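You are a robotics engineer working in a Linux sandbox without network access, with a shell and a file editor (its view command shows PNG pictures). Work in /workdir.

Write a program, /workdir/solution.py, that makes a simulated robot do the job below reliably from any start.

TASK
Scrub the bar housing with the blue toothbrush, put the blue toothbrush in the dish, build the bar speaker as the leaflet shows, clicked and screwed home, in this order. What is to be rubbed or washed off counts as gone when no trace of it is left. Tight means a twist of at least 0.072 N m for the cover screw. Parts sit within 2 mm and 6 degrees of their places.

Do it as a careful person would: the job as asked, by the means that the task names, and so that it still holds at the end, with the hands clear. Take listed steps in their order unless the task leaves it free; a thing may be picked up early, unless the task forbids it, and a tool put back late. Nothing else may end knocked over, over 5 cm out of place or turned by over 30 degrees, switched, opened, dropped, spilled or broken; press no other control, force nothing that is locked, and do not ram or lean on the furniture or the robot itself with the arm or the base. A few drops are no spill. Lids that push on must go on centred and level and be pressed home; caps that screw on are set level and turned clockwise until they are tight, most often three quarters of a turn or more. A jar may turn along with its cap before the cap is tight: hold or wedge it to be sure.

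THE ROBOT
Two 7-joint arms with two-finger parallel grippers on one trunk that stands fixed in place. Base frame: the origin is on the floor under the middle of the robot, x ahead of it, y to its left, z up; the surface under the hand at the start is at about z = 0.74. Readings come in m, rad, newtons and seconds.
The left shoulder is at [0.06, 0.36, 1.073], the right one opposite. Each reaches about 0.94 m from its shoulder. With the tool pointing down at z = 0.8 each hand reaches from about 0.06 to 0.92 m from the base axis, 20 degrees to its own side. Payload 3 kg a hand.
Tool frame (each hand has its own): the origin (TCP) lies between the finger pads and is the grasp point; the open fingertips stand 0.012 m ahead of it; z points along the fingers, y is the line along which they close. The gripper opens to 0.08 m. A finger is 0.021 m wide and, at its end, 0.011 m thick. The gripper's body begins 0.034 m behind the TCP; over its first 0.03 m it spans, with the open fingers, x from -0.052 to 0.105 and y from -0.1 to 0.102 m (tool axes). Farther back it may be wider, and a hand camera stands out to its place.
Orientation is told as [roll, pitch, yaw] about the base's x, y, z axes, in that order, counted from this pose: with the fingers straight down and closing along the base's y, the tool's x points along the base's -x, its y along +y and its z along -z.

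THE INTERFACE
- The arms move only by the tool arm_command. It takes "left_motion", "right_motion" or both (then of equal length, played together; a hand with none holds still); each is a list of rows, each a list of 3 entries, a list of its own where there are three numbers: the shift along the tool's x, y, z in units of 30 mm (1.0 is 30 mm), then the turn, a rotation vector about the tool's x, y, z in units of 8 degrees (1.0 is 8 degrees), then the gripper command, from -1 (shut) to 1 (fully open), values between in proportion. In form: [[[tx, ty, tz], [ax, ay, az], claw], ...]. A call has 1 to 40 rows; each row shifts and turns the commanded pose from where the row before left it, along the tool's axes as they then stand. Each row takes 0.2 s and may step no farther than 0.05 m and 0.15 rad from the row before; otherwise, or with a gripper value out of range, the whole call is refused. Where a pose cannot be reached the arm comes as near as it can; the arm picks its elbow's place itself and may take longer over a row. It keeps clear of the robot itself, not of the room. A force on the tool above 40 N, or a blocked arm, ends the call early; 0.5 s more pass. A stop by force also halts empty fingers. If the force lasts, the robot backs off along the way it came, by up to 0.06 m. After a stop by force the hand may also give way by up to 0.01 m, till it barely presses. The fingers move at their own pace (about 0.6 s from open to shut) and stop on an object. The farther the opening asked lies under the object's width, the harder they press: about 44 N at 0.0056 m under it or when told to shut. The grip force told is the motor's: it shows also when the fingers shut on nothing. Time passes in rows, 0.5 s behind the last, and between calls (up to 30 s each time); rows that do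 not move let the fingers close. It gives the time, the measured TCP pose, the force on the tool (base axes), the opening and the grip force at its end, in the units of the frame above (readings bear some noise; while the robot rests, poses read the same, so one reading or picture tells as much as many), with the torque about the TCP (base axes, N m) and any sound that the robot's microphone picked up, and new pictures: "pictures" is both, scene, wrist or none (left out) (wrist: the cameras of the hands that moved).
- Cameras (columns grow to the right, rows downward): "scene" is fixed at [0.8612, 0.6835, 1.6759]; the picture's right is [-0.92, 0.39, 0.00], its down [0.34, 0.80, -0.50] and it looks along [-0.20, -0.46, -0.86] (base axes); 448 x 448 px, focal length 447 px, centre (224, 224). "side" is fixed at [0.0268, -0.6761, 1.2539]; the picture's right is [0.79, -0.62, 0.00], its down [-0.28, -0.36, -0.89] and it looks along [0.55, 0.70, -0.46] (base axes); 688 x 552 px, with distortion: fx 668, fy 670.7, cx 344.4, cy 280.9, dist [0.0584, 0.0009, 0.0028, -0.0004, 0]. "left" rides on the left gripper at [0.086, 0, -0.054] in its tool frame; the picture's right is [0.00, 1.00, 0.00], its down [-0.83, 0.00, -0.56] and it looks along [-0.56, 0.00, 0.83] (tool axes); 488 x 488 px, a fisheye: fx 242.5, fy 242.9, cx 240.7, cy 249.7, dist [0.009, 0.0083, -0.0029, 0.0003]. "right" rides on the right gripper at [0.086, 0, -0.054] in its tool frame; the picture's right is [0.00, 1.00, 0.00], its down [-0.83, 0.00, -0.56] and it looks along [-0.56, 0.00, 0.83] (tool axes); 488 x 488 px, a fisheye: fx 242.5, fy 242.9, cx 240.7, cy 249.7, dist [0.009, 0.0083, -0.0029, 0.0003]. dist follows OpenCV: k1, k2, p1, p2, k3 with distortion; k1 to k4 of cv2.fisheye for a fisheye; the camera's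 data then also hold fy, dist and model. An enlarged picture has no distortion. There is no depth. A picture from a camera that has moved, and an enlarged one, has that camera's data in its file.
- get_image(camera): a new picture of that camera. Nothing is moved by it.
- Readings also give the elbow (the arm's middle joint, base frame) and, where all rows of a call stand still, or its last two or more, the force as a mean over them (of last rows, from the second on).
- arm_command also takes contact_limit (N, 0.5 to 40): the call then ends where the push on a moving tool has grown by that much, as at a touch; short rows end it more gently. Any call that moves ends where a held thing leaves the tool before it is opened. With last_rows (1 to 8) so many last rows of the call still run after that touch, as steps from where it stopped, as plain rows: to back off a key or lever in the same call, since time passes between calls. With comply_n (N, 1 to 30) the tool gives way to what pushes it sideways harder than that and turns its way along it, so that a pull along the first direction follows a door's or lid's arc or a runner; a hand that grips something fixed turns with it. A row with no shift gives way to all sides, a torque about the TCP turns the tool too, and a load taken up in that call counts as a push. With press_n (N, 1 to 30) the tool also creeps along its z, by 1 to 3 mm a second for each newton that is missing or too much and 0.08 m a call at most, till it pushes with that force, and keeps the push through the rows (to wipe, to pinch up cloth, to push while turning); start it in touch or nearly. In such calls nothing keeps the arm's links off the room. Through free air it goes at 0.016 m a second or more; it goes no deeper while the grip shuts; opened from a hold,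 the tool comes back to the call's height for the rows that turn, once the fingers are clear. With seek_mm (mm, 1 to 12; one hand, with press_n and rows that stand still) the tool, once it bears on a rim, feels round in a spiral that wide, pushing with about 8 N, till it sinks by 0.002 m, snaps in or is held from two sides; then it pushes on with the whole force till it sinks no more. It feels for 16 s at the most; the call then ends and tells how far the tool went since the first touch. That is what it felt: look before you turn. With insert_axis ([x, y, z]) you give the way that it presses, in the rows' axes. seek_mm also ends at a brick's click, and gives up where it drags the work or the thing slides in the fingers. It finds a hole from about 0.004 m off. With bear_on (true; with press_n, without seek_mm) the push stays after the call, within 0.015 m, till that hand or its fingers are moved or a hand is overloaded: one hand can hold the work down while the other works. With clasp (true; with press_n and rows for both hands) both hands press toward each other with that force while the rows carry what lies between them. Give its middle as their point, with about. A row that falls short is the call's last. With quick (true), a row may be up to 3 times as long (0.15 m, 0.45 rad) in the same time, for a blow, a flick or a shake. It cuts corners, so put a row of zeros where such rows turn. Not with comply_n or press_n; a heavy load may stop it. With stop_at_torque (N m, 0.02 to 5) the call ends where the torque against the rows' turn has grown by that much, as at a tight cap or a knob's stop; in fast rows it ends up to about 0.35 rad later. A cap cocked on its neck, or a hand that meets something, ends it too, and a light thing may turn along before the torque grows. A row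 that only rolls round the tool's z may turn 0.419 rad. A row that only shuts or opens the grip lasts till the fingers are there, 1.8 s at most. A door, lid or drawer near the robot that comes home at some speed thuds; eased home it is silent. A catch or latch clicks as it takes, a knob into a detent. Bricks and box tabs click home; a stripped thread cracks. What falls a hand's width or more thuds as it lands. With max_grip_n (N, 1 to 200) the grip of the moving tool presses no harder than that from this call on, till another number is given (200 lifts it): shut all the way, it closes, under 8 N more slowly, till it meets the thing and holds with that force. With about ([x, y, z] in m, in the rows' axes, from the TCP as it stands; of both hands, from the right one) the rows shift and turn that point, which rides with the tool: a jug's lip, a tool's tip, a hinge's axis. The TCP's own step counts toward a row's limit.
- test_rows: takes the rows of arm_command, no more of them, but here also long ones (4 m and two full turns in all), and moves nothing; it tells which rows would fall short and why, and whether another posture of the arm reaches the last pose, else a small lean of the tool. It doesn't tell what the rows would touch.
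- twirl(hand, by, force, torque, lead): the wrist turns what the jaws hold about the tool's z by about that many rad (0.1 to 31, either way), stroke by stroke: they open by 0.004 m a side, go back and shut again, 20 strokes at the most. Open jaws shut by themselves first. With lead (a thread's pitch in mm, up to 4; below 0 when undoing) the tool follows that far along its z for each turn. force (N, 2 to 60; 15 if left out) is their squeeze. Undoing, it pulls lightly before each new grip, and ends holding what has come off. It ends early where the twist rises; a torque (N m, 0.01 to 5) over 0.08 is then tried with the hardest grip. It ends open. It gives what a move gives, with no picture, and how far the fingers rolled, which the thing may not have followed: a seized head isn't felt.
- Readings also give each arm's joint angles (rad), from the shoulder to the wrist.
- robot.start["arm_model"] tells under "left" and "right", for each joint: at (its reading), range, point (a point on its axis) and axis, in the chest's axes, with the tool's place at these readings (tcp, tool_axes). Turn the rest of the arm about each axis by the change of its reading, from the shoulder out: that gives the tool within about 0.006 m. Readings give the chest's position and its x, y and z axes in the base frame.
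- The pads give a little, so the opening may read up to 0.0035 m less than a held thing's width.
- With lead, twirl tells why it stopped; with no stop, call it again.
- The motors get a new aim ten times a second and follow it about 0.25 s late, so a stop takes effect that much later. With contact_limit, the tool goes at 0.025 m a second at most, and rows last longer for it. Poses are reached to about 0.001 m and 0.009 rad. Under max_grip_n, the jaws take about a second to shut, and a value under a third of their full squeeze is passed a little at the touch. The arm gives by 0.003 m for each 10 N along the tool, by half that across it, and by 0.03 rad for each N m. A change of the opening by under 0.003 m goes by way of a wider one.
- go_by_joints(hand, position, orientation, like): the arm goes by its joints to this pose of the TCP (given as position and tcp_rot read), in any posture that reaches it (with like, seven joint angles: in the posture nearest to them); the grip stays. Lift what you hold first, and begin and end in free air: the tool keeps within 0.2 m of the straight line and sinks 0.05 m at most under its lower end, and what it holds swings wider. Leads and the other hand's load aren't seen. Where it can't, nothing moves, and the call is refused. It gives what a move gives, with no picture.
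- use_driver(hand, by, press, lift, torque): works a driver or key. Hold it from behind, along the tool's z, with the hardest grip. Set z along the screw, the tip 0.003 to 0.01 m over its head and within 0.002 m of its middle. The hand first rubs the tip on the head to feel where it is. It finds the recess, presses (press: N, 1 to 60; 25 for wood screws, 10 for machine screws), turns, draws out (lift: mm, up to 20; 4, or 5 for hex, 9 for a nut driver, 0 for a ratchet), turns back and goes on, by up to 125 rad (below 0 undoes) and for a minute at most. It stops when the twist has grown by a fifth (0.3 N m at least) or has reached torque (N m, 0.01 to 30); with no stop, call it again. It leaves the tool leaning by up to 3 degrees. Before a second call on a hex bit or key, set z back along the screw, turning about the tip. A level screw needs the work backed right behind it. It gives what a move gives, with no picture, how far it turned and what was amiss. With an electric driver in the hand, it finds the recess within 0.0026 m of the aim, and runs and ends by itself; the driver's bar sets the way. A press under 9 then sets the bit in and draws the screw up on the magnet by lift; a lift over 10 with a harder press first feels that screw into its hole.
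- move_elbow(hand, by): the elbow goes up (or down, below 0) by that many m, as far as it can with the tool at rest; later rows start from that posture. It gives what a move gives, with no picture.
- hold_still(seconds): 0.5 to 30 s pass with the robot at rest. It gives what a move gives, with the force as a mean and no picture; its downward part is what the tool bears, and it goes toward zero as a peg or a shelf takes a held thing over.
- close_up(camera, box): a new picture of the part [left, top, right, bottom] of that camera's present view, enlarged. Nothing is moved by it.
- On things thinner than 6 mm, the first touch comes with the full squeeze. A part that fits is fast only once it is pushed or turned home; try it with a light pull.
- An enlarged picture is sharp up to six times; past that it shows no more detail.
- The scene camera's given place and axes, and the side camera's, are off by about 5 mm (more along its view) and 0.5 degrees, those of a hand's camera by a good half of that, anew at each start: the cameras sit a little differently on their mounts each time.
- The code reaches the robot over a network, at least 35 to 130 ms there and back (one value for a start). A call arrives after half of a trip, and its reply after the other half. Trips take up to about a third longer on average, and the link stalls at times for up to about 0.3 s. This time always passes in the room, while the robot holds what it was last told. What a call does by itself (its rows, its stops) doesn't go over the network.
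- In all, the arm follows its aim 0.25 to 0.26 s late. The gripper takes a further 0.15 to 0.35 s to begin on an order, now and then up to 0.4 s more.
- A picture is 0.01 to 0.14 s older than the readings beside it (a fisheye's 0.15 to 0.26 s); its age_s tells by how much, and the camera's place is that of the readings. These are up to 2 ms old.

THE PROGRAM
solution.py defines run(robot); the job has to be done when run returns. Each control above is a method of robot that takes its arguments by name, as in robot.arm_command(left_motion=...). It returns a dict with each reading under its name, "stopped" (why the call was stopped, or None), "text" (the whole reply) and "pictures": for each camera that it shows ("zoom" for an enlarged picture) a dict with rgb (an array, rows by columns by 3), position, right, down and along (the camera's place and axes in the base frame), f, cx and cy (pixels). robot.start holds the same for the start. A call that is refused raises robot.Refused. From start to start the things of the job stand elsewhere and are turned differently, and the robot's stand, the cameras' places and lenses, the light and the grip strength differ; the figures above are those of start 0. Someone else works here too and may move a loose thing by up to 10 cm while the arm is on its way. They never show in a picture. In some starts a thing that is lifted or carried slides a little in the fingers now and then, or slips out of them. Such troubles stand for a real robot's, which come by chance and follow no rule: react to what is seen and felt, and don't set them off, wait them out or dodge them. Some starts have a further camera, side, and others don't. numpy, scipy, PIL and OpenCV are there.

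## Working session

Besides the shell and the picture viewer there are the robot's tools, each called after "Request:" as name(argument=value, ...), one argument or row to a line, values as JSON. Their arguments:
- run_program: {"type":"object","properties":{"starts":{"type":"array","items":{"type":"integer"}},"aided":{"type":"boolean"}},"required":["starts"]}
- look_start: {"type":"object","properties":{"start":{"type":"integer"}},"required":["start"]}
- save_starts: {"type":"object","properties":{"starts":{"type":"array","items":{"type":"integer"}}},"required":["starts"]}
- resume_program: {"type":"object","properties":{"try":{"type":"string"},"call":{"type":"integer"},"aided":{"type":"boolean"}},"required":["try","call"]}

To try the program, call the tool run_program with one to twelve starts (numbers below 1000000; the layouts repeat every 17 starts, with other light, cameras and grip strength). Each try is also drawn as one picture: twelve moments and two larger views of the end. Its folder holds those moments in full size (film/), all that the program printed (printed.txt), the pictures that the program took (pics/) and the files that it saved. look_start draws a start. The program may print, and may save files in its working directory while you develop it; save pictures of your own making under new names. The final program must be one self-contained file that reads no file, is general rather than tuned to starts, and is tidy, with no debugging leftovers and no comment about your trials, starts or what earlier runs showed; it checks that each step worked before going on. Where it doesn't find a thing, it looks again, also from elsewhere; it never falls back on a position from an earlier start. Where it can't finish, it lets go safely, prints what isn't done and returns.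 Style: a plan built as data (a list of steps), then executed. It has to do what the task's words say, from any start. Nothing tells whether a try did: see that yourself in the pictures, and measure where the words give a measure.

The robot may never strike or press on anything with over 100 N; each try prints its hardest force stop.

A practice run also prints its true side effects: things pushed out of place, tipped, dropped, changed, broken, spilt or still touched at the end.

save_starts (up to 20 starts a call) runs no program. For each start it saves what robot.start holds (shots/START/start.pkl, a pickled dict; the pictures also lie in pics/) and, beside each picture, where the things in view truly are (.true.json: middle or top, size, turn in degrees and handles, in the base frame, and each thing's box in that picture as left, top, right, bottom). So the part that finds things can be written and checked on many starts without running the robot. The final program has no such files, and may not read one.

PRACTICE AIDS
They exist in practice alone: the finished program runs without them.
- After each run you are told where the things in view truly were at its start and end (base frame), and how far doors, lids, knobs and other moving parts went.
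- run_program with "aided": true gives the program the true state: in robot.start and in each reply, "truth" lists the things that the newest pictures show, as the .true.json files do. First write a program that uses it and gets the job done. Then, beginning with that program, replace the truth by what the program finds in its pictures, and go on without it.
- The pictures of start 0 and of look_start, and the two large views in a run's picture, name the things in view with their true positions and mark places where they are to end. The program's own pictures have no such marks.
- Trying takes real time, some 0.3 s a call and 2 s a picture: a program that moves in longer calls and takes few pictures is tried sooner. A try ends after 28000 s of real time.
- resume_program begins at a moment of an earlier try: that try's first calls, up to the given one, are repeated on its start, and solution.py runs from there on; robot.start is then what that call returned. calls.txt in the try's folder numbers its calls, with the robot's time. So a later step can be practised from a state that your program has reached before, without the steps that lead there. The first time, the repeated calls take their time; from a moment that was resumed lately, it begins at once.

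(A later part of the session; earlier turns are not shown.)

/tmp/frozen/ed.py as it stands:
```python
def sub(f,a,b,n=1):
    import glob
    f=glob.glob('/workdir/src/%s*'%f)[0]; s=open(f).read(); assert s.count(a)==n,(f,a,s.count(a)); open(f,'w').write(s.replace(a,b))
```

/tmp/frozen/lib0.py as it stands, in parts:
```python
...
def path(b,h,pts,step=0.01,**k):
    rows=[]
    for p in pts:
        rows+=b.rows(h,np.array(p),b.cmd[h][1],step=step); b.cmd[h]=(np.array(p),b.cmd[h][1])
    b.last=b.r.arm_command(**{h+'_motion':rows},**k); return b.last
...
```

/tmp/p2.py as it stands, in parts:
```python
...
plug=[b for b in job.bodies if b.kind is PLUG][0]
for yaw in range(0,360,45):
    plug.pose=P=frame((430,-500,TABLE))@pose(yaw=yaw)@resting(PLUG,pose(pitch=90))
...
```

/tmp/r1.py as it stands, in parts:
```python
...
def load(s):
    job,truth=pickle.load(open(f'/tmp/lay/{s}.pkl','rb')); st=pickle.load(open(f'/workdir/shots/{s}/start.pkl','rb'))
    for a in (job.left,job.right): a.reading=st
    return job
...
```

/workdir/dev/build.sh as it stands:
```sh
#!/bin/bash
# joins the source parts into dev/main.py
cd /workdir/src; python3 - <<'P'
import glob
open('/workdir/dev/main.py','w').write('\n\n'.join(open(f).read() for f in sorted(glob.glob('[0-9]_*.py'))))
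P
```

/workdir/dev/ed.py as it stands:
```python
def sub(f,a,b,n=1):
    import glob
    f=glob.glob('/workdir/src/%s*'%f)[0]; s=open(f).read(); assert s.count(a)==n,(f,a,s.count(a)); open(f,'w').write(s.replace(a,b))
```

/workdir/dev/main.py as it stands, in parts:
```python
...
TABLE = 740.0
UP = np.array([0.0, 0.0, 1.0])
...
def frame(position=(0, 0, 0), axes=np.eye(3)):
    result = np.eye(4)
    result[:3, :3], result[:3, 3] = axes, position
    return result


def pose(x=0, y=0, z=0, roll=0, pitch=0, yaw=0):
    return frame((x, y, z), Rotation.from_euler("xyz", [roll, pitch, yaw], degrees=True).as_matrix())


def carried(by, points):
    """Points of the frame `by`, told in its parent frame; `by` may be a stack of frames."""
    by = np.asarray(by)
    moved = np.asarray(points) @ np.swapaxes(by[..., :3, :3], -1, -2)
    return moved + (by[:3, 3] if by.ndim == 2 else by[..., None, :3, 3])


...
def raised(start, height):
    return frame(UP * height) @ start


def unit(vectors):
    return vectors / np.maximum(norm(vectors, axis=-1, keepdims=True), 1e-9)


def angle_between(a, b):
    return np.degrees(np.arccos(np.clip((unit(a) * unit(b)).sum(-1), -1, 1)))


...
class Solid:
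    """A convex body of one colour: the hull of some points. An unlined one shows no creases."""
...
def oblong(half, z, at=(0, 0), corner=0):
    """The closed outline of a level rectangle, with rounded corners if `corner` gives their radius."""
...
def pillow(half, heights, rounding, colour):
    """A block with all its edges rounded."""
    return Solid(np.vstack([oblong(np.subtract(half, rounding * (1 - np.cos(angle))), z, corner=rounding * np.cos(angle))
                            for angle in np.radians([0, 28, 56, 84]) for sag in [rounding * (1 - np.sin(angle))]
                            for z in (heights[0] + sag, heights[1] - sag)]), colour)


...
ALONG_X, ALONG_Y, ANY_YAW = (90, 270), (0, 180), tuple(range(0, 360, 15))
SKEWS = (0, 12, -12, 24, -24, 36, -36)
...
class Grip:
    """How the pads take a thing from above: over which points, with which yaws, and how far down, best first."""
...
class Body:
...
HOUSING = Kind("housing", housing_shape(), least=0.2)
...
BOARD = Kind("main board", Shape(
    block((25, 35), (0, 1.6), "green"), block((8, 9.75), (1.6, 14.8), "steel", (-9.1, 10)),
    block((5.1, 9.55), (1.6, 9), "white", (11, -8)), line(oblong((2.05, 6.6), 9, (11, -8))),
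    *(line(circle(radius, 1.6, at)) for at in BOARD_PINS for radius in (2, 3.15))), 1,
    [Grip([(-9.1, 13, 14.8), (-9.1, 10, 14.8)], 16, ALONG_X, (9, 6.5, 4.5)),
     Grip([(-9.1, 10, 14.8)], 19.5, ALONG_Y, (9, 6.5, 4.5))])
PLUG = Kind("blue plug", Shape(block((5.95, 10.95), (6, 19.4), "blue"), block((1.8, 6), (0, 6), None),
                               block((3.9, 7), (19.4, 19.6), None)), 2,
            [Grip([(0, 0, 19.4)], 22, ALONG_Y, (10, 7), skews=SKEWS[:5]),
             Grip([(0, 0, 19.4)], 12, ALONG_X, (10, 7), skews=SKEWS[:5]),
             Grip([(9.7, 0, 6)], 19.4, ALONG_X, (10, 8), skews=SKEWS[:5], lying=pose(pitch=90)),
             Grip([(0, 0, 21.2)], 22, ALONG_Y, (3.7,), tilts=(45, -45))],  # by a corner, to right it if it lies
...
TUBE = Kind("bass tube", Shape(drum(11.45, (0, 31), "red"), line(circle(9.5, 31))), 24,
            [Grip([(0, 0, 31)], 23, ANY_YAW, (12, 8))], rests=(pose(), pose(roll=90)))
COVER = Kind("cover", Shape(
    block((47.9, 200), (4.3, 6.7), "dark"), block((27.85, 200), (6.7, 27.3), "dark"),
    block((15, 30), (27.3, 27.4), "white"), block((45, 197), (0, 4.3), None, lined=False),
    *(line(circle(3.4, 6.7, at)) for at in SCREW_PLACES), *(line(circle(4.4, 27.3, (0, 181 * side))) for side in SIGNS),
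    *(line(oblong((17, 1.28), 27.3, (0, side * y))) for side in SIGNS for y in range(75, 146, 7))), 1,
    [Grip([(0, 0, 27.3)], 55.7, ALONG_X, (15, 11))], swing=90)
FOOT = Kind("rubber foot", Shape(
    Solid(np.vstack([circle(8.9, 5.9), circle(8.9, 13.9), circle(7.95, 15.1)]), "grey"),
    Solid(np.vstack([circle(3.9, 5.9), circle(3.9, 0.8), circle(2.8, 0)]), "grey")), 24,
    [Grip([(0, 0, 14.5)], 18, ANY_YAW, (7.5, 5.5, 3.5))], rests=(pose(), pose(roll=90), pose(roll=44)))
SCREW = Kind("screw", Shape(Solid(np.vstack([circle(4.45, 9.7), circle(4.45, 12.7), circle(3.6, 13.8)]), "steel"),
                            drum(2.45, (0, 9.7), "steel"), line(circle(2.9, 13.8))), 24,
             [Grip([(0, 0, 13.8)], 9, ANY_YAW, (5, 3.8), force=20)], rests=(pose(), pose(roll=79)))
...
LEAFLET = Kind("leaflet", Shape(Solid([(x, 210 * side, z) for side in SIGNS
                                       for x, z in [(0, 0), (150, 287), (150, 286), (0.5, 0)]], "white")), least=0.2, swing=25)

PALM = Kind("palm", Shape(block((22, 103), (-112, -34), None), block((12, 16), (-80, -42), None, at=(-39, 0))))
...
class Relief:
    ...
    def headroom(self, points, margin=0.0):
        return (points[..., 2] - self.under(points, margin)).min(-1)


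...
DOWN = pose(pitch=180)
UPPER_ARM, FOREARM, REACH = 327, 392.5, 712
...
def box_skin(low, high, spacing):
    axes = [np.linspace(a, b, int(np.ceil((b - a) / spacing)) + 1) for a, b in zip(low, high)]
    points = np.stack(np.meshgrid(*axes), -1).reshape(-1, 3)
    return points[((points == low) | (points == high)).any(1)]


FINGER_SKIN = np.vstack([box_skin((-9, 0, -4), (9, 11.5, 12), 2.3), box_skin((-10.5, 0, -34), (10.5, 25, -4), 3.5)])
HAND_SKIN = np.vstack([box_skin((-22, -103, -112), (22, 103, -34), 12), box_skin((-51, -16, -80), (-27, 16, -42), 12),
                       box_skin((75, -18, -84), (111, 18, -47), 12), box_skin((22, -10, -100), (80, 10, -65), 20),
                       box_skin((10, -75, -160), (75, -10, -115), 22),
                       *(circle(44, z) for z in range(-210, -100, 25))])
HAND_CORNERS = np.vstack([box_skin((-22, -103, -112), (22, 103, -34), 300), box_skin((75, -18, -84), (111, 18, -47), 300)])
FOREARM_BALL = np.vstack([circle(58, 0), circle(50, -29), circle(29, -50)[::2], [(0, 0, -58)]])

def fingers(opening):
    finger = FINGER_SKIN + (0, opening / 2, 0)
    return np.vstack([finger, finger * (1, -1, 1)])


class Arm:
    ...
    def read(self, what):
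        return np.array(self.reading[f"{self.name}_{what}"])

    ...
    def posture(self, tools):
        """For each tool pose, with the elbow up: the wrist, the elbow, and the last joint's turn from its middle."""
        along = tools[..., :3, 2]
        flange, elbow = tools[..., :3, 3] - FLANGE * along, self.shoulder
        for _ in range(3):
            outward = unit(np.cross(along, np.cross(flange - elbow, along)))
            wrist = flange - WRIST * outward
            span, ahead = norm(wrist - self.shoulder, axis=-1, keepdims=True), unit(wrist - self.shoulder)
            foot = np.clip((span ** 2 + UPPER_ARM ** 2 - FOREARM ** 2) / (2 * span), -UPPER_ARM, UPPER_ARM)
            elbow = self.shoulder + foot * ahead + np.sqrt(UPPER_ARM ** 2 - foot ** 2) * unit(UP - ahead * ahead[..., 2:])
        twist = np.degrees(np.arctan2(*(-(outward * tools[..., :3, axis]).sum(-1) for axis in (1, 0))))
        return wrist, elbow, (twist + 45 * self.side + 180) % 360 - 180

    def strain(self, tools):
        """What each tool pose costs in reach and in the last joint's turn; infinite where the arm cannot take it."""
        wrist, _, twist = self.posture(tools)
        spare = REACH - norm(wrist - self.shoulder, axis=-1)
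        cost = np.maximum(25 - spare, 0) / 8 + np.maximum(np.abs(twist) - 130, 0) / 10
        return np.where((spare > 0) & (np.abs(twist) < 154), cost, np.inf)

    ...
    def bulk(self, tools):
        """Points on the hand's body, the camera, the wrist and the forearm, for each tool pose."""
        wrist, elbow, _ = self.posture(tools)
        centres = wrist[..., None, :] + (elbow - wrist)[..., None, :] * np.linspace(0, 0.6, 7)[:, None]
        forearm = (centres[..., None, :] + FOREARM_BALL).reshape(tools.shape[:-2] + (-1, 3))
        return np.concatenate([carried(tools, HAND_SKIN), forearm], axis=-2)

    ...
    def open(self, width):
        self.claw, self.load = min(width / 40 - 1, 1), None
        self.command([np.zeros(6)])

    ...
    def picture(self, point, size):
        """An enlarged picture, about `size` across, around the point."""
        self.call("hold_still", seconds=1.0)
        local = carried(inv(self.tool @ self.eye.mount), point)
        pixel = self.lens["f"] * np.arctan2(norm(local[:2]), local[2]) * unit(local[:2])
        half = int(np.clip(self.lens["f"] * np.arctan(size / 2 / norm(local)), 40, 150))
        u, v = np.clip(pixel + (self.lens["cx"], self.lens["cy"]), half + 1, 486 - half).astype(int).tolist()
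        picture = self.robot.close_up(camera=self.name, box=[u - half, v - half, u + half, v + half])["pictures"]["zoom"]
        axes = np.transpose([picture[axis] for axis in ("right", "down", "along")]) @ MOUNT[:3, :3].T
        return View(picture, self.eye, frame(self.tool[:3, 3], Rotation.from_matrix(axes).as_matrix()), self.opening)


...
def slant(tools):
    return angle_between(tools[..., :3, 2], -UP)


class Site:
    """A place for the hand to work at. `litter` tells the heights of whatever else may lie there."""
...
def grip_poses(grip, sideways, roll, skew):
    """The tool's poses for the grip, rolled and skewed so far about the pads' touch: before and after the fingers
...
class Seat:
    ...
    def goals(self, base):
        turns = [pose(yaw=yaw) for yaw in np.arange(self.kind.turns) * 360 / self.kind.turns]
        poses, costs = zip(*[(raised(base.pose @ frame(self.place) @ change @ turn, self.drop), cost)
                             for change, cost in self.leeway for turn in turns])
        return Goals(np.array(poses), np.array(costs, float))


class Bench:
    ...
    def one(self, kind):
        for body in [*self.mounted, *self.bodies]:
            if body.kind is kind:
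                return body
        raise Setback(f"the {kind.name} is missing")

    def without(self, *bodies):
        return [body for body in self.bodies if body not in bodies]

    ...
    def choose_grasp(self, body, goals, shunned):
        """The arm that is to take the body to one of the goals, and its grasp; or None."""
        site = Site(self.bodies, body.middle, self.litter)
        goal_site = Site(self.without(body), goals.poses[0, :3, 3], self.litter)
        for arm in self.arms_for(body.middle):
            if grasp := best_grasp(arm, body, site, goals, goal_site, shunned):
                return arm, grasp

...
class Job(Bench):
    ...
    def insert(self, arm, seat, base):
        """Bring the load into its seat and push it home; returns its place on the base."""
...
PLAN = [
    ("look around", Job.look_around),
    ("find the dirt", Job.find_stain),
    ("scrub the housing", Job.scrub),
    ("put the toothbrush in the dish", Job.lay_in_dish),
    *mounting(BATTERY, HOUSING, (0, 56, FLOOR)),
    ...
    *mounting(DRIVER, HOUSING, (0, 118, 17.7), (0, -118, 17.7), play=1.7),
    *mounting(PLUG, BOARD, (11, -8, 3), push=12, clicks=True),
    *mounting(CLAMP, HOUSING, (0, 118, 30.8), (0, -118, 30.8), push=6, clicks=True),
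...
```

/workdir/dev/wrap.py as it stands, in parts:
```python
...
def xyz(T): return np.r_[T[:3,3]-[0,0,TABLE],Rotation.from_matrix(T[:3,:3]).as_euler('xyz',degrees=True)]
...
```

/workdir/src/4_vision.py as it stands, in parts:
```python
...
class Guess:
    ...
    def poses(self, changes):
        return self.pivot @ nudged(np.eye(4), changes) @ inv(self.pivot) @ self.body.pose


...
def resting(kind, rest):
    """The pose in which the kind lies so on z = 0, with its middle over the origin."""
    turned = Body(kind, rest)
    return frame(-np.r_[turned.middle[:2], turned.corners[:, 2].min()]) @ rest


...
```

```bash
cd /workdir; export OMP_NUM_THREADS=1; cat > /tmp/p3.py <<'E'
import sys; sys.path.insert(0,'/workdir/dev')
import wrap; from wrap import *
import warnings; warnings.simplefilter('ignore')
job=pickle.load(open('/workdir/runs/053_start6/s10.pkl','rb'))[0]
start=pickle.load(open('/workdir/shots/6/start.pkl','rb'))
for a in (job.left,job.right): a.reading=start
plug=[b for b in job.bodies if b.kind is PLUG][0]; arm=job.right
plug.pose=P=frame((430,-500,TABLE))@pose(yaw=225)@resting(PLUG,pose(pitch=90))
g=PLAN[10][2].goals(job.one(BOARD))
site=Site(job.bodies,plug.middle,job.litter); gs=Site(job.without(plug),g.poses[0,:3,3],job.litter)
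b,a,c=grip_poses(PLUG.grips[3],True,0,0)
for k in range(len(b)):
    T=P@b[k]
    if slant(T)>55: continue
    tips=carried(T,fingers(32)); r=[site.close.headroom(tips,.5),site.bench.headroom(arm.bulk(T),7)]
    if min(r)<-2: continue
    out=[]
    for G in g.poses:
        U=G@a[k]; out+=['|',U[0,2].round(1),np.array([gs.close.headroom(carried(U,fingers(22)),.5),gs.close.headroom(carried(U,fingers(22)),1.5),gs.bench.headroom(arm.bulk(U),7),arm.strain(U)])]
    print(k,xyz(raised(b[k]@DOWN,TABLE)),'slant %.0f'%slant(T),np.array(r+[arm.strain(T)]),*out)
print([(b.kind.name,xyz(b.pose)[:3]) for b in job.bodies])
E
python3 /tmp/p3.py
```

```text
5 [ -7.2   0.   26.5   0.  -45.    0. ] slant 45 [-1.7  6.8  0. ] | 0.7 [ 8.   5.7 11.3  inf] | -0.7 [ 13.1   5.7 -18.6   0. ]
6 [ -9.7   0.   24.1   0.  -45.    0. ] slant 45 [0.8 9.2 0. ] | 0.7 [2.2 2.2 8.8 inf] | -0.7 [ 10.6   6.4 -21.1   0. ]
8 [-11.8   0.   21.9   0.  -45.    0. ] slant 45 [ 2.9 11.4  0. ] | 0.7 [-1.5 -3.1  6.7  inf] | -0.7 [  8.5   5.8 -23.2   0. ]
15 [ -8.8   0.   24.4   0.  -60.    0. ] slant 30 [-0.2 25.6  0. ] | 0.9 [  4.5   4.5 -32.1   inf] | -0.9 [ 12.    4.6 -47.9   0. ]
16 [-10.5   0.   21.4   0.  -60.    0. ] slant 30 [ 1.6 27.4  0. ] | 0.9 [  0.4   0.4 -35.1   inf] | -0.9 [  9.    1.6 -51.    0. ]
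17 [ -7.    0.   27.5   0.  -60.    0. ] slant 30 [-1.9 23.9  0. ] | 0.9 [  8.6   7.6 -29.1   inf] | -0.9 [ 15.1   7.7 -44.9   0. ]
18 [-12.    0.   18.8   0.  -60.    0. ] slant 30 [ 3.1 28.9  0. ] | 0.9 [ -3.4  -3.4 -37.7   inf] | -0.9 [  6.4   0.9 -53.6   0. ]
25 [ -9.8   0.   22.    0.  -75.    0. ] slant 15 [ 1.8 39.5  0. ] | 1.0 [  1.1   1.1 -54.7   inf] | -1.0 [ 11.6   4.2 -70.2   0.1]
26 [-10.7   0.   18.6   0.  -75.    0. ] slant 15 [ 2.7 40.4  0. ] | 1.0 [ -2.3  -2.3 -58.1   inf] | -1.0 [  8.2   0.8 -73.6   0.3]
27 [ -8.9   0.   25.4   0.  -75.    0. ] slant 15 [ 0.9 38.6  0. ] | 1.0 [  4.4   4.4 -51.3   inf] | -1.0 [ 15.    7.6 -66.8   0. ]
28 [-11.5   0.   15.7   0.  -75.    0. ] slant 15 [ 3.5 38.4  0. ] | 1.0 [ -5.2  -5.5 -61.    inf] | -1.0 [  4.5  -2.1 -76.5   0.4]
29 [ -8.1   0.   28.3   0.  -75.    0. ] slant 15 [ 0.2 40.7  0. ] | 1.0 [  7.3   7.3 -48.4   inf] | -1.0 [ 17.9  10.5 -63.9   0. ]
35 [-10.2   0.   19.4   0.  -90.    0. ] slant 0 [ 4.1 38.2  inf] | 1.0 [ -3.   -3.  -97.2   inf] | -1.0 [  2.5   2.5 -91.2   inf]
36 [-10.2   0.   15.9   0.  -90.    0. ] slant 0 [ 4.1 38.2  inf] | 1.0 [  -6.5   -6.5 -100.7    inf] | -1.0 [ -1.   -1.  -94.7   inf]
37 [-10.2   0.   22.9   0.  -90.    0. ] slant 0 [ 4.1 38.2  inf] | 1.0 [  0.5   0.5 -93.7   inf] | -1.0 [  6.    6.  -87.7   inf]
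38 [-10.1   0.   12.9   0.  -90.    0. ] slant 0 [ 4.1 38.2  inf] | 1.0 [  -9.5   -9.5 -103.7    2.4] | -1.0 [ -4.   -4.  -97.7   inf]
39 [-10.2   0.   25.9   0.  -90.    0. ] slant 0 [ 4.1 38.2  inf] | 1.0 [  3.5   3.5 -90.7   inf] | -1.0 [  9.    9.  -84.7   inf]
50 [ -8.8   0.   24.4   0.   60.  180. ] slant 30 [-0.2 -0.1  0. ] | 0.9 [4.5 4.5 9.5 0. ] | -0.9 [12.   4.6 16.   0. ]
51 [ -7.    0.   27.5   0.   60.  180. ] slant 30 [-1.9 -1.8  0. ] | 0.9 [8.6 7.6 9.2 0. ] | -0.9 [15.1  7.7 19.   0. ]
52 [-10.5   0.   21.4   0.   60.  180. ] slant 30 [1.6 1.7 0. ] | 0.9 [0.4 0.4 6.4 0. ] | -0.9 [9.  1.6 8.3 0. ]
54 [-12.    0.   18.8   0.   60.  180. ] slant 30 [3.1 3.2 0. ] | 0.9 [-3.4 -3.4  3.9  0. ] | -0.9 [6.4 0.9 5.6 0. ]
60 [ -9.8   0.   22.    0.   75.  180. ] slant 15 [ 1.8 32.4  0. ] | 1.0 [  1.1   1.1 -10.3   0. ] | -1.0 [11.6  4.2 -8.5  0.1]
61 [ -8.9   0.   25.4   0.   75.  180. ] slant 15 [ 0.9 31.5  0. ] | 1.0 [  4.4   4.4 -18.5   0. ] | -1.0 [15.   7.6 -5.1  0. ]
62 [-10.7   0.   18.6   0.   75.  180. ] slant 15 [ 2.7 33.3  0. ] | 1.0 [ -2.3  -2.3 -13.7   0. ] | -1.0 [  8.2   0.8 -11.9   0.3]
63 [ -8.1   0.   28.3   0.   75.  180. ] slant 15 [ 0.2 30.7  0. ] | 1.0 [  7.3   7.3 -15.6   0. ] | -1.0 [17.9 10.5 -2.2  0. ]
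64 [-11.5   0.   15.7   0.   75.  180. ] slant 15 [ 3.5 34.1  0. ] | 1.0 [ -5.2  -5.5 -16.6   0. ] | -1.0 [  4.5  -2.1 -14.8   0.4]
70 [ -10.2    0.    19.4 -180.    90.     0. ] slant 0 [ 4.1 38.2  0. ] | 1.0 [ -3.   -3.  -37.2   0. ] | -1.0 [  2.5   2.5 -31.1   inf]
71 [ -10.2    0.    22.9 -180.    90.     0. ] slant 0 [ 4.1 38.2  0. ] | 1.0 [  0.5   0.5 -33.7   0. ] | -1.0 [  6.    6.  -27.6   inf]
72 [ -10.2    0.    15.9 -180.    90.     0. ] slant 0 [ 4.1 38.2  0. ] | 1.0 [ -6.5  -6.5 -40.7   0. ] | -1.0 [ -1.   -1.  -34.6   inf]
73 [ -10.1    0.    25.9 -180.    90.     0. ] slant 0 [ 4.1 38.2  0. ] | 1.0 [  3.5   3.5 -30.7   0. ] | -1.0 [  9.    9.  -24.6   inf]
74 [ -10.2    0.    12.9 -180.    90.     0. ] slant 0 [ 4.1 38.2  0. ] | 1.0 [ -9.5  -9.5 -43.7   0. ] | -1.0 [ -4.   -4.  -37.6   inf]
[('nest', array([414.3,  69.7,  -0. ])), ('housing', array([413.9,  69.5,  -0. ])), ('tool block', array([ 619.7, -265.2,   -0.1])), ('leaflet', array([734. ,  -4.4,   0. ])), ('electric driver', array([ 619.8, -222.5,    6. ])), ('hand driver', array([ 619.8, -306.5,    5.9])), ('cover', array([548. ,  60.1,   0.2])), ('dish', array([674.7, -14.9,  -0. ])), ('toothbrush', array([659.5, 229.5,   9.5])), ('battery', array([ 445.7, -410.2,    2.5])), ('bass tube', array([475.5, 497.9,  -0. ])), ('bass tube', array([654.7, 531. ,  -0. ])), ('driver', array([578.2, 519.6,  -0. ])), ('driver', array([771.2, 370.2,  -0. ])), ('clamp', array([544.8, 398.9,   0.1])), ('clamp', array([620.7, 443.5,   0. ])), ('gasket', array([382.9, 466.4,  10.9])), ('gasket', array([379.5, 369.2,  10.2])), ('blue plug', array([ 436.9, -493.1,    6. ])), ('rubber foot', array([ 350.8, -362.2,    0. ])), ('rubber foot', array([ 566.1, -303.1,   -0. ])), ('screw', array([ 609.2, -401.4,    0. ])),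 ('screw', array([325.1,  36.4,  -0. ])), ('screw', array([ 440.6, -194.7,   -0. ])), ('screw', array([ 558.3, -482.5,    0. ])), ('main board', array([413.5,  69. ,  26. ]))]
```

```bash
cd /workdir; export OMP_NUM_THREADS=1; cat > /tmp/p4.py <<'E'
exec(open('/tmp/p3.py').read().split('b,a,c=')[0])
fx,fz=np.meshgrid(np.arange(-5.75,6,.5),np.arange(6.25,19.4,.5)); face=np.c_[fx.ravel(),0*fx.ravel(),fz.ravel()]
res=[]
for tilt in (60,61,62,63,64,65,66):
  for x in np.arange(-13,-7,.5):
    for z in np.arange(19,28,.5):
        B=pose(x,0,z,0,tilt,180)@DOWN; T=P@B
        l=carried(inv(B),face); area=((abs(l[:,0])<9)&(l[:,2]<12)&(l[:,2]>-5)).sum()*.25
        r=[site.close.headroom(carried(T,fingers(32)),.5),site.bench.headroom(arm.bulk(T),7)]
        U=[G@B for G in g.poses]; U=[u for u in U if u[0,2]>0][0]
        r+=[gs.close.headroom(carried(U,fingers(22)),1.5),gs.bench.headroom(arm.bulk(U),7)]
        res.append((min(r[0],(r[1]-3)/1.5+.5,r[2],(r[3]-3)/1.5+.5),area,tilt,x,z,*r))
res=np.array(res)
for lo in (30,40,50,60):
    q=res[res[:,1]>lo]; print(lo); print(q[np.argsort(-q[:,0])[:4]])
E
python3 /tmp/p4.py
```

```text
30
[[  2.2  31.5  63.  -11.   24.5   2.2   8.4   3.4   6.3]
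 [  2.2  34.5  63.  -11.   24.    2.2   8.4   2.9   5.8]
 [  2.1  37.2  62.  -11.   23.5   2.1   6.3   2.4   6.4]
 [  2.1  34.   62.  -11.   24.    2.1   6.3   2.9   6.9]]
40
[[  1.9  40.5  62.  -11.   23.    2.1   6.3   1.9   5.9]
 [  1.7  41.   63.  -11.   23.    2.2   8.4   1.9   4.8]
 [  1.7  42.   63.  -10.5  23.5   1.7   7.9   2.4   5.3]
 [  1.7  45.5  63.  -10.5  23.    1.7   7.9   1.9   4.8]]
50
[[  1.2  54.   63.  -10.   22.5   1.2   7.4   1.4   4.3]
 [  1.1  53.5  62.  -10.   22.5   1.1   5.3   1.4   5.4]
 [  1.   50.2  64.  -10.   23.    1.2   9.5   1.8   3.8]
 [  0.9  52.2  61.  -10.5  22.    1.6   3.7   0.9   6. ]]
60
[[  0.7  62.8  63.   -9.5  22.    0.7   6.9   0.9   3.8]
 [  0.6  62.2  62.   -9.5  22.    0.6   4.8   0.9   4.9]
 [  0.4  61.5  61.  -10.   21.5   1.1   3.2   0.4   5.5]
 [  0.4  61.8  62.  -10.   21.5   1.1   5.3   0.4   4.4]]
```

```bash
cd /workdir; export OMP_NUM_THREADS=1; cat > /tmp/e3.py <<'E'
import sys; sys.path.insert(0,'/workdir/dev')
from ed import sub
sub('2','''             Grip([(9.7, 0, 6)], 19.4, ALONG_X, (10, 8), skews=SKEWS[:5], lying=pose(pitch=90)),
             Grip([(0, 0, 21.2)], 22, ALONG_Y, (3.7,), tilts=(45, -45))],  # by a corner, to right it if it lies''',
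'''             Grip([(0, 0, 18)], 22, ALONG_Y, (0.9,), tilts=(63, -63)),  # by a corner, to right it if it lies
             Grip([(9.7, 0, 6)], 19.4, ALONG_X, (10, 8), skews=SKEWS[:5], lying=pose(pitch=90))],''')
sub('7','''        """Move the body to a free spot, and stand it up there if the hand can turn it so far.
        Returns whether a hand could take it."""''','''        """Move the body to a free spot: upright if the hand can turn it so far, else with its top toward the robot.
        Returns whether a hand could take it."""''')
sub('7','angle_between(poses[:, :3, 2], UP) / 12)','angle_between(poses[:, :3, 2], UP - (0.4, 0, 0)) / 12)')
E
python3 /tmp/e3.py; bash dev/build.sh; python3 /tmp/p2.py; sed -i 's/053_start6/053_start11/; s#shots/6#shots/11#' /tmp/p2.py; ls runs/053_start11/*.pkl; sed -i 's/(430,-500,TABLE)/(600,-540,TABLE)/' /tmp/p2.py; python3 /tmp/p2.py
```

```text
0 None 5s
45 None 6s
90 None 5s
135 None 5s
180 ('right', array([-10.3,   0. ,  22.8,   0. ,  63. , 180. ]), np.float64(27.6), 'slant', np.float64(26.999999999999996)) 1s
225 ('right', array([-10.3,   0. ,  22.8,   0. ,  63. , 180. ]), np.float64(27.6), 'slant', np.float64(26.999999999999996)) 1s
270 ('right', array([-10.3,   0. ,  22.8,   0. ,  63. , 180. ]), np.float64(27.7), 'slant', np.float64(26.999999999999996)) 1s
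315 ('right', array([-10.3,   0. ,  22.8,   0. ,  63. , 180. ]), np.float64(27.9), 'slant', np.float64(26.999999999999996)) 1s
runs/053_start11/s00.pkl
runs/053_start11/s07.pkl
runs/053_start11/s10.pkl
0 None 6s
45 None 6s
90 None 6s
135 None 6s
180 None 7s
225 None 8s
270 None 7s
315 None 6s
```

```bash
cd /workdir; export OMP_NUM_THREADS=1; python3 dev/check.py; cat > /tmp/p5.py <<'E'
import sys; sys.path.insert(0,'/workdir/dev')
import wrap; from wrap import *
import warnings; warnings.simplefilter('ignore')
job=pickle.load(open('/workdir/runs/053_start6/s10.pkl','rb'))[0]
start=pickle.load(open('/workdir/shots/6/start.pkl','rb'))
for a in (job.left,job.right): a.reading=start
job.bodies+= [Body(COVER,job.one(HOUSING).pose@pose(z=31.1))]; cover=job.bodies[-1]
job.bodies.remove([b for b in job.bodies if b.kind is COVER][0])
for kind,step in ((TUBE,13),(FOOT,17),(SCREW,19)):
  body=[b for b in job.bodies if b.kind is kind][0]; old=body.pose
  for rest in kind.rests[1:]:
    for yaw in (0,90,180,270):
        body.pose=P=frame((480,-520,TABLE))@pose(yaw=yaw)@resting(kind,rest)
        seat=PLAN[step+1][2]
        if kind is TUBE: job.bodies.remove(cover)
        g=seat.goals(cover if kind is not TUBE else job.one(HOUSING))
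        t=time.time(); c=job.choose_grasp(body,g,[])
        if kind is TUBE: job.bodies.append(cover)
        print(kind.name,P[:3,2],c and (c[0].name,xyz(raised(c[1].before@DOWN,TABLE)),round(c[1].cost,1),'slant',slant(P@c[1].before).round()),'%.0fs'%(time.time()-t),flush=True)
  body.pose=old
E
timeout 500 python3 /tmp/p5.py
```

```text
long lines [117, 381, 920, 970, 1113]
bass tube [ 0. -1.  0.] ('right', array([ 0. ,  6.9, 31. , -0. , 60. , 90. ]), np.float64(15.4), 'slant', np.float64(30.0)) 3s
bass tube [ 1. -0.  0.] ('right', array([ 0. ,  6.9, 31. , -0. , 60. , 90. ]), np.float64(17.5), 'slant', np.float64(30.0)) 3s
bass tube [0. 1. 0.] ('right', array([ 0. ,  6. , 35.3, -0. , 75. , 90. ]), np.float64(21.0), 'slant', np.float64(15.0)) 5s
bass tube [-1.  0.  0.] ('right', array([ 0. ,  6.9, 31. , -0. , 60. , 90. ]), np.float64(15.3), 'slant', np.float64(30.0)) 3s
rubber foot [ 0. -1.  0.] ('right', array([ 0. ,  8. , 17.5, -0. , 75. , 90. ]), np.float64(12.5), 'slant', np.float64(15.0)) 2s
rubber foot [ 1. -0.  0.] ('right', array([ 0. ,  8. , 17.5, -0. , 75. , 90. ]), np.float64(15.0), 'slant', np.float64(15.0)) 2s
rubber foot [0. 1. 0.] ('right', array([ 0. ,  8. , 17.5, -0. , 75. , 90. ]), np.float64(14.7), 'slant', np.float64(15.0)) 2s
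rubber foot [-1.  0.  0.] ('right', array([ 0. ,  8. , 17.5, -0. , 75. , 90. ]), np.float64(11.8), 'slant', np.float64(15.0)) 1s
rubber foot [ 0.  -0.7  0.7] ('right', array([  0. ,   3.5,  19. ,   0. ,  -0. , -90. ]), np.float64(5.0), 'slant', np.float64(44.0)) 1s
rubber foot [ 0.7 -0.   0.7] ('right', array([  0. ,   1.6,  20.9,   0. , -10. , -90. ]), np.float64(4.9), 'slant', np.float64(34.0)) 1s
rubber foot [0.  0.7 0.7] ('right', array([  0. ,   3.2,  20.4,   0. , -20. , -90. ]), np.float64(6.1), 'slant', np.float64(24.0)) 1s
rubber foot [-0.7  0.   0.7] ('right', array([  0. ,   1.6,  20.9,   0. , -10. , -90. ]), np.float64(5.1), 'slant', np.float64(34.0)) 1s
screw [ 0.  -1.   0.2] ('right', array([ 0. ,  8.8, 17.9, -0. , 75. , 90. ]), np.float64(9.6), 'slant', np.float64(4.0)) 1s
screw [ 1.  -0.   0.2] ('right', array([ 0. ,  8.8, 17.9, -0. , 75. , 90. ]), np.float64(12.7), 'slant', np.float64(4.0)) 1s
screw [0.  1.  0.2] ('right', array([ 0. ,  8.8, 17.9, -0. , 75. , 90. ]), np.float64(10.1), 'slant', np.float64(4.0)) 1s
screw [-1.   0.   0.2] ('right', array([ 0. ,  8.8, 17.9, -0. , 75. , 90. ]), np.float64(9.1), 'slant', np.float64(4.0)) 1s
```

```bash
cd /workdir; export OMP_NUM_THREADS=1; sed 's/053_start6/053_start11/; s#shots/6#shots/11#; s/(430,-500,TABLE)/job.free_spot(arm)/; s/grips\[3\]/grips[2]/; s/if slant(T)>55/if abs(slant(T)-27)>1/' /tmp/p3.py > /tmp/p6.py; python3 /tmp/p6.py
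```

```text
5 [-10.3   0.   22.8   0.  -63.    0. ] slant 27 [ 1.5 30.5  0. ] | 0.9 [  1.7   1.7 -25.    inf] | -0.9 [ 10.7   3.3 -52.7   inf]
6 [-11.9   0.   19.7   0.  -63.    0. ] slant 27 [ 3.1 32.1  0. ] | 0.9 [ -1.4  -2.5 -28.1   inf] | -0.9 [  7.6   0.2 -55.8   inf]
7 [ -8.7   0.   25.9   0.  -63.    0. ] slant 27 [-0.1 28.9  0. ] | 0.9 [  5.8   5.8 -21.9   inf] | -0.9 [ 13.8   6.4 -49.6   inf]
8 [-13.2   0.   17.    0.  -63.    0. ] slant 27 [ 4.4 33.5  0. ] | 0.9 [ -5.2  -5.2 -30.8   inf] | -0.9 [  4.9  -0.5 -58.5   inf]
9 [ -7.3   0.   28.6   0.  -63.    0. ] slant 27 [-1.5 27.6  0. ] | 0.9 [  9.2   8.5 -19.2   inf] | -0.9 [ 16.5   9.1 -46.8   inf]
40 [-10.3   0.   22.8   0.   63.  180. ] slant 27 [1.5 7.7 0. ] | 0.9 [1.7 1.7 1.9 0. ] | -0.9 [10.7  3.3  7.2  inf]
41 [ -8.7   0.   25.9   0.   63.  180. ] slant 27 [-0.1  6.1  0. ] | 0.9 [5.8 5.8 5.  0. ] | -0.9 [13.8  6.4 14.6  inf]
42 [-11.9   0.   19.7   0.   63.  180. ] slant 27 [3.1 9.3 0. ] | 0.9 [-1.4 -2.5  1.7  0. ] | -0.9 [7.6 0.2 4.1 inf]
43 [ -7.3   0.   28.6   0.   63.  180. ] slant 27 [-1.5  4.8  0. ] | 0.9 [9.2 8.5 7.6 0. ] | -0.9 [16.5  9.1 17.3  inf]
44 [-13.2   0.   17.    0.   63.  180. ] slant 27 [ 4.4 10.7  0. ] | 0.9 [-5.2 -5.2 -1.   0. ] | -0.9 [ 4.9 -0.5  1.4  inf]
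[('nest', array([613.2,  20.9,  -0. ])), ('housing', array([615.2,  20.2,  -0. ])), ('tool block', array([ 820.2, -315. ,   -0. ])), ('leaflet', array([951.9, 103.8,   0. ])), ('electric driver', array([ 819.7, -275. ,    6. ])), ('hand driver', array([ 819.3, -359. ,    6. ])), ('cover', array([748.2,   2. ,  -0. ])), ('dish', array([875.4, -64.5,  -0. ])), ('toothbrush', array([859.8, 179.9,  10.4])), ('battery', array([ 640.9, -249.9,   -0. ])), ('bass tube', array([767.5, 446.6,  -0. ])), ('bass tube', array([906.3, 463.7,   2.1])), ('driver', array([828.5, 342.9,   0. ])), ('driver', array([700.1, 372.8,   0. ])), ('clamp', array([663.6, 489.2,  -0. ])), ('clamp', array([820.4, 491.4,  -0. ])), ('gasket', array([579.2, 411.2,  10.3])), ('gasket', array([577.7, 316.8,   9.9])), ('blue plug', array([ 584.9, -519.1,    6. ])), ('rubber foot', array([ 653. , -441.1,   -0. ])), ('rubber foot', array([ 536.4, -461.8,    0. ])), ('screw', array([ 635.8, -379.8,    2.3])), ('screw', array([ 655.6, -349.1,    0. ])), ('screw', array([ 685.4, -351.7,   -0. ])), ('screw', array([ 703.7, -410.3,   -0. ])), ('main board', array([615.5,  19.9,  26.7]))]
```

```bash
cd /workdir; export OMP_NUM_THREADS=1; cat > /tmp/e4.py <<'E'
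import sys; sys.path.insert(0,'/workdir/dev')
from ed import sub
sub('2','Grip([(0, 0, 18)], 22, ALONG_Y, (0.9,), tilts=(63, -63))','Grip([(0, 0, 17.8)], 22, ALONG_Y, (0.8,), tilts=(62, -62))')
sub('8','push=12, clicks=True','push=12, clicks=True, drop=1.5')
sub('1','''    return Solid(np.vstack([oblong(np.subtract(half, rounding * (1 - np.cos(angle))), z, corner=rounding * np.cos(angle))
                            for angle in np.radians([0, 28, 56, 84]) for sag in [rounding * (1 - np.sin(angle))]
                            for z in (heights[0] + sag, heights[1] - sag)]), colour)''',
'''    angles = np.radians([0, 28, 56, 84])
    return Solid(np.vstack([oblong(np.subtract(half, rounding - corner), z, corner=corner)
                            for corner, sag in zip(rounding * np.cos(angles), rounding * (1 - np.sin(angles)))
                            for z in (heights[0] + sag, heights[1] - sag)]), colour)''')
sub('2','''for x, z in [(0, 0), (150, 287), (150, 286), (0.5, 0)]], "white")), least=0.2, swing=25)''','''for x, z in [(0, 0), (150, 287), (150, 286), (0.5, 0)]], "white")),
               least=0.2, swing=25)''')
sub('5','''HAND_CORNERS = np.vstack([box_skin((-22, -103, -112), (22, 103, -34), 300), box_skin((75, -18, -84), (111, 18, -47), 300)])
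''','''HAND_CORNERS = np.vstack([box_skin(*box, 300) for box in (PALM_BOX, CAMERA_BOX)])
''')
sub('5','''HAND_SKIN = np.vstack([box_skin((-22, -103, -112), (22, 103, -34), 12), box_skin((-51, -16, -80), (-27, 16, -42), 12),
                       box_skin((75, -18, -84), (111, 18, -47), 12), box_skin((22, -10, -100), (80, 10, -65), 20),
                       box_skin((10, -75, -160), (75, -10, -115), 22),
''','''PALM_BOX, CAMERA_BOX = ((-22, -103, -112), (22, 103, -34)), ((75, -18, -84), (111, 18, -47))
HAND_SKIN = np.vstack([box_skin(*PALM_BOX, 12), box_skin(*CAMERA_BOX, 12), box_skin((-51, -16, -80), (-27, 16, -42), 12),
                       box_skin((22, -10, -100), (80, 10, -65), 20), box_skin((10, -75, -160), (75, -10, -115), 22),
'''.replace("box_skin(*CAMERA_BOX, 12), box_skin((-51","box_skin(*CAMERA_BOX, 12),\n                       box_skin((-51").replace("12),\n                       box_skin((22, -10, -100), (80, 10, -65), 20), ","12), box_skin((22, -10, -100), (80, 10, -65), 20),\n                       "))
sub('5','''            elbow = self.shoulder + foot * ahead + np.sqrt(UPPER_ARM ** 2 - foot ** 2) * unit(UP - ahead * ahead[..., 2:])
''','''            upward = unit(UP - ahead * ahead[..., 2:])
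            elbow = self.shoulder + foot * ahead + np.sqrt(UPPER_ARM ** 2 - foot ** 2) * upward
''')
sub('5','''        picture = self.robot.close_up(camera=self.name, box=[u - half, v - half, u + half, v + half])["pictures"]["zoom"]
''','''        box = [u - half, v - half, u + half, v + half]
        picture = self.robot.close_up(camera=self.name, box=box)["pictures"]["zoom"]
''')
E
python3 /tmp/e4.py; bash dev/build.sh; python3 dev/check.py; sed -i 's/range(0,360,45)/(180,270)/; s/(600,-540,TABLE)/job.free_spot(arm)/' /tmp/p2.py; python3 /tmp/p2.py; sed 's/053_start11/053_start6/; s#shots/11#shots/6#' /tmp/p2.py > /tmp/p7.py; python3 /tmp/p7.py; grep -n "def searched" -A3 dev/wrap.py | cut -c1-100
dev/multi "{14:dict(steps=[0,15,16,19,20,21,22,23,24,25,26,27,28],cap=2300),6:dict(steps=[0,7,10,4,28],cap=1200),11:dict(steps=[0,7,10],cap=1500),3:dict(steps=[0,4,5,28],cap=1000)}"
```

```text
long lines []
50:def searched(fs,kind,views,area,others,*a,**k):
51-    S.depth-=1; log('  search',kind.name,*['| %s e%.2f c%.2f q%.2f'%(xyz(f.body.pose),f.edges,f.c
52-    if fs and len(views)==1: pickle.dump(([],[views[0].name],[replace(b,views=()) for b in others
53-def grasped(g,arm,body,*a,**k):
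Traceback (most recent call last):
  File "/tmp/p2.py", line 9, in <module>
    plug.pose=P=frame(job.free_spot(arm))@pose(yaw=yaw)@resting(PLUG,pose(pitch=90))
                                    ^^^
NameError: name 'arm' is not defined. Did you mean: 'Arm'?
Traceback (most recent call last):
  File "/tmp/p7.py", line 9, in <module>
    plug.pose=P=frame(job.free_spot(arm))@pose(yaw=yaw)@resting(PLUG,pose(pitch=90))
                                    ^^^
NameError: name 'arm' is not defined. Did you mean: 'Arm'?
```

```bash
cd /workdir; export OMP_NUM_THREADS=1; sed -i 's/free_spot(arm)/free_spot(job.right)/' /tmp/p2.py /tmp/p7.py; python3 /tmp/p2.py & python3 /tmp/p7.py; wait; grep -n "HAND_SKIN = " -B1 -A5 dev/main.py
```

```text
180 ('right', array([-10.2,   0. ,  22.8,   0. ,  62. , 180. ]), np.float64(31.1), 'slant', np.float64(27.999999999999968)) 1s
180 ('right', array([-10.2,   0. ,  22.8,   0. ,  62. , 180. ]), np.float64(27.6), 'slant', np.float64(27.999999999999968)) 1s
270 ('right', array([-10.2,   0. ,  22.8,   0. ,  62. , 180. ]), np.float64(31.4), 'slant', np.float64(27.999999999999968)) 1s
270 ('right', array([-10.2,   0. ,  22.8,   0. ,  62. , 180. ]), np.float64(27.5), 'slant', np.float64(27.999999999999968)) 1s
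918-PALM_BOX, CAMERA_BOX = ((-22, -103, -112), (22, 103, -34)), ((75, -18, -84), (111, 18, -47))
919:HAND_SKIN = np.vstack([box_skin(*PALM_BOX, 12), box_skin(*CAMERA_BOX, 12),
920-                       box_skin((-51, -16, -80), (-27, 16, -42), 12), box_skin((22, -10, -100), (80, 10, -65), 20),
921-                       box_skin((10, -75, -160), (75, -10, -115), 22),
922-                       *(circle(44, z) for z in range(-210, -100, 25))])
923-HAND_CORNERS = np.vstack([box_skin(*box, 300) for box in (PALM_BOX, CAMERA_BOX)])
924-FOREARM_BALL = np.vstack([circle(58, 0), circle(50, -29), circle(29, -50)[::2], [(0, 0, -58)]])
```

```bash
cd /workdir; dev/multi "{14:dict(steps=[0,15,16,19,20,21,22,23,24,25,26,27,28],cap=2300),6:dict(steps=[0,7,10,28],cap=1000),11:dict(steps=[0,7,10],cap=1500),15:dict(steps=[0,1,2,3,7,28],cap=1400),3:dict(steps=[0,4,28],cap=900)}"
```

```text
(no output)
```

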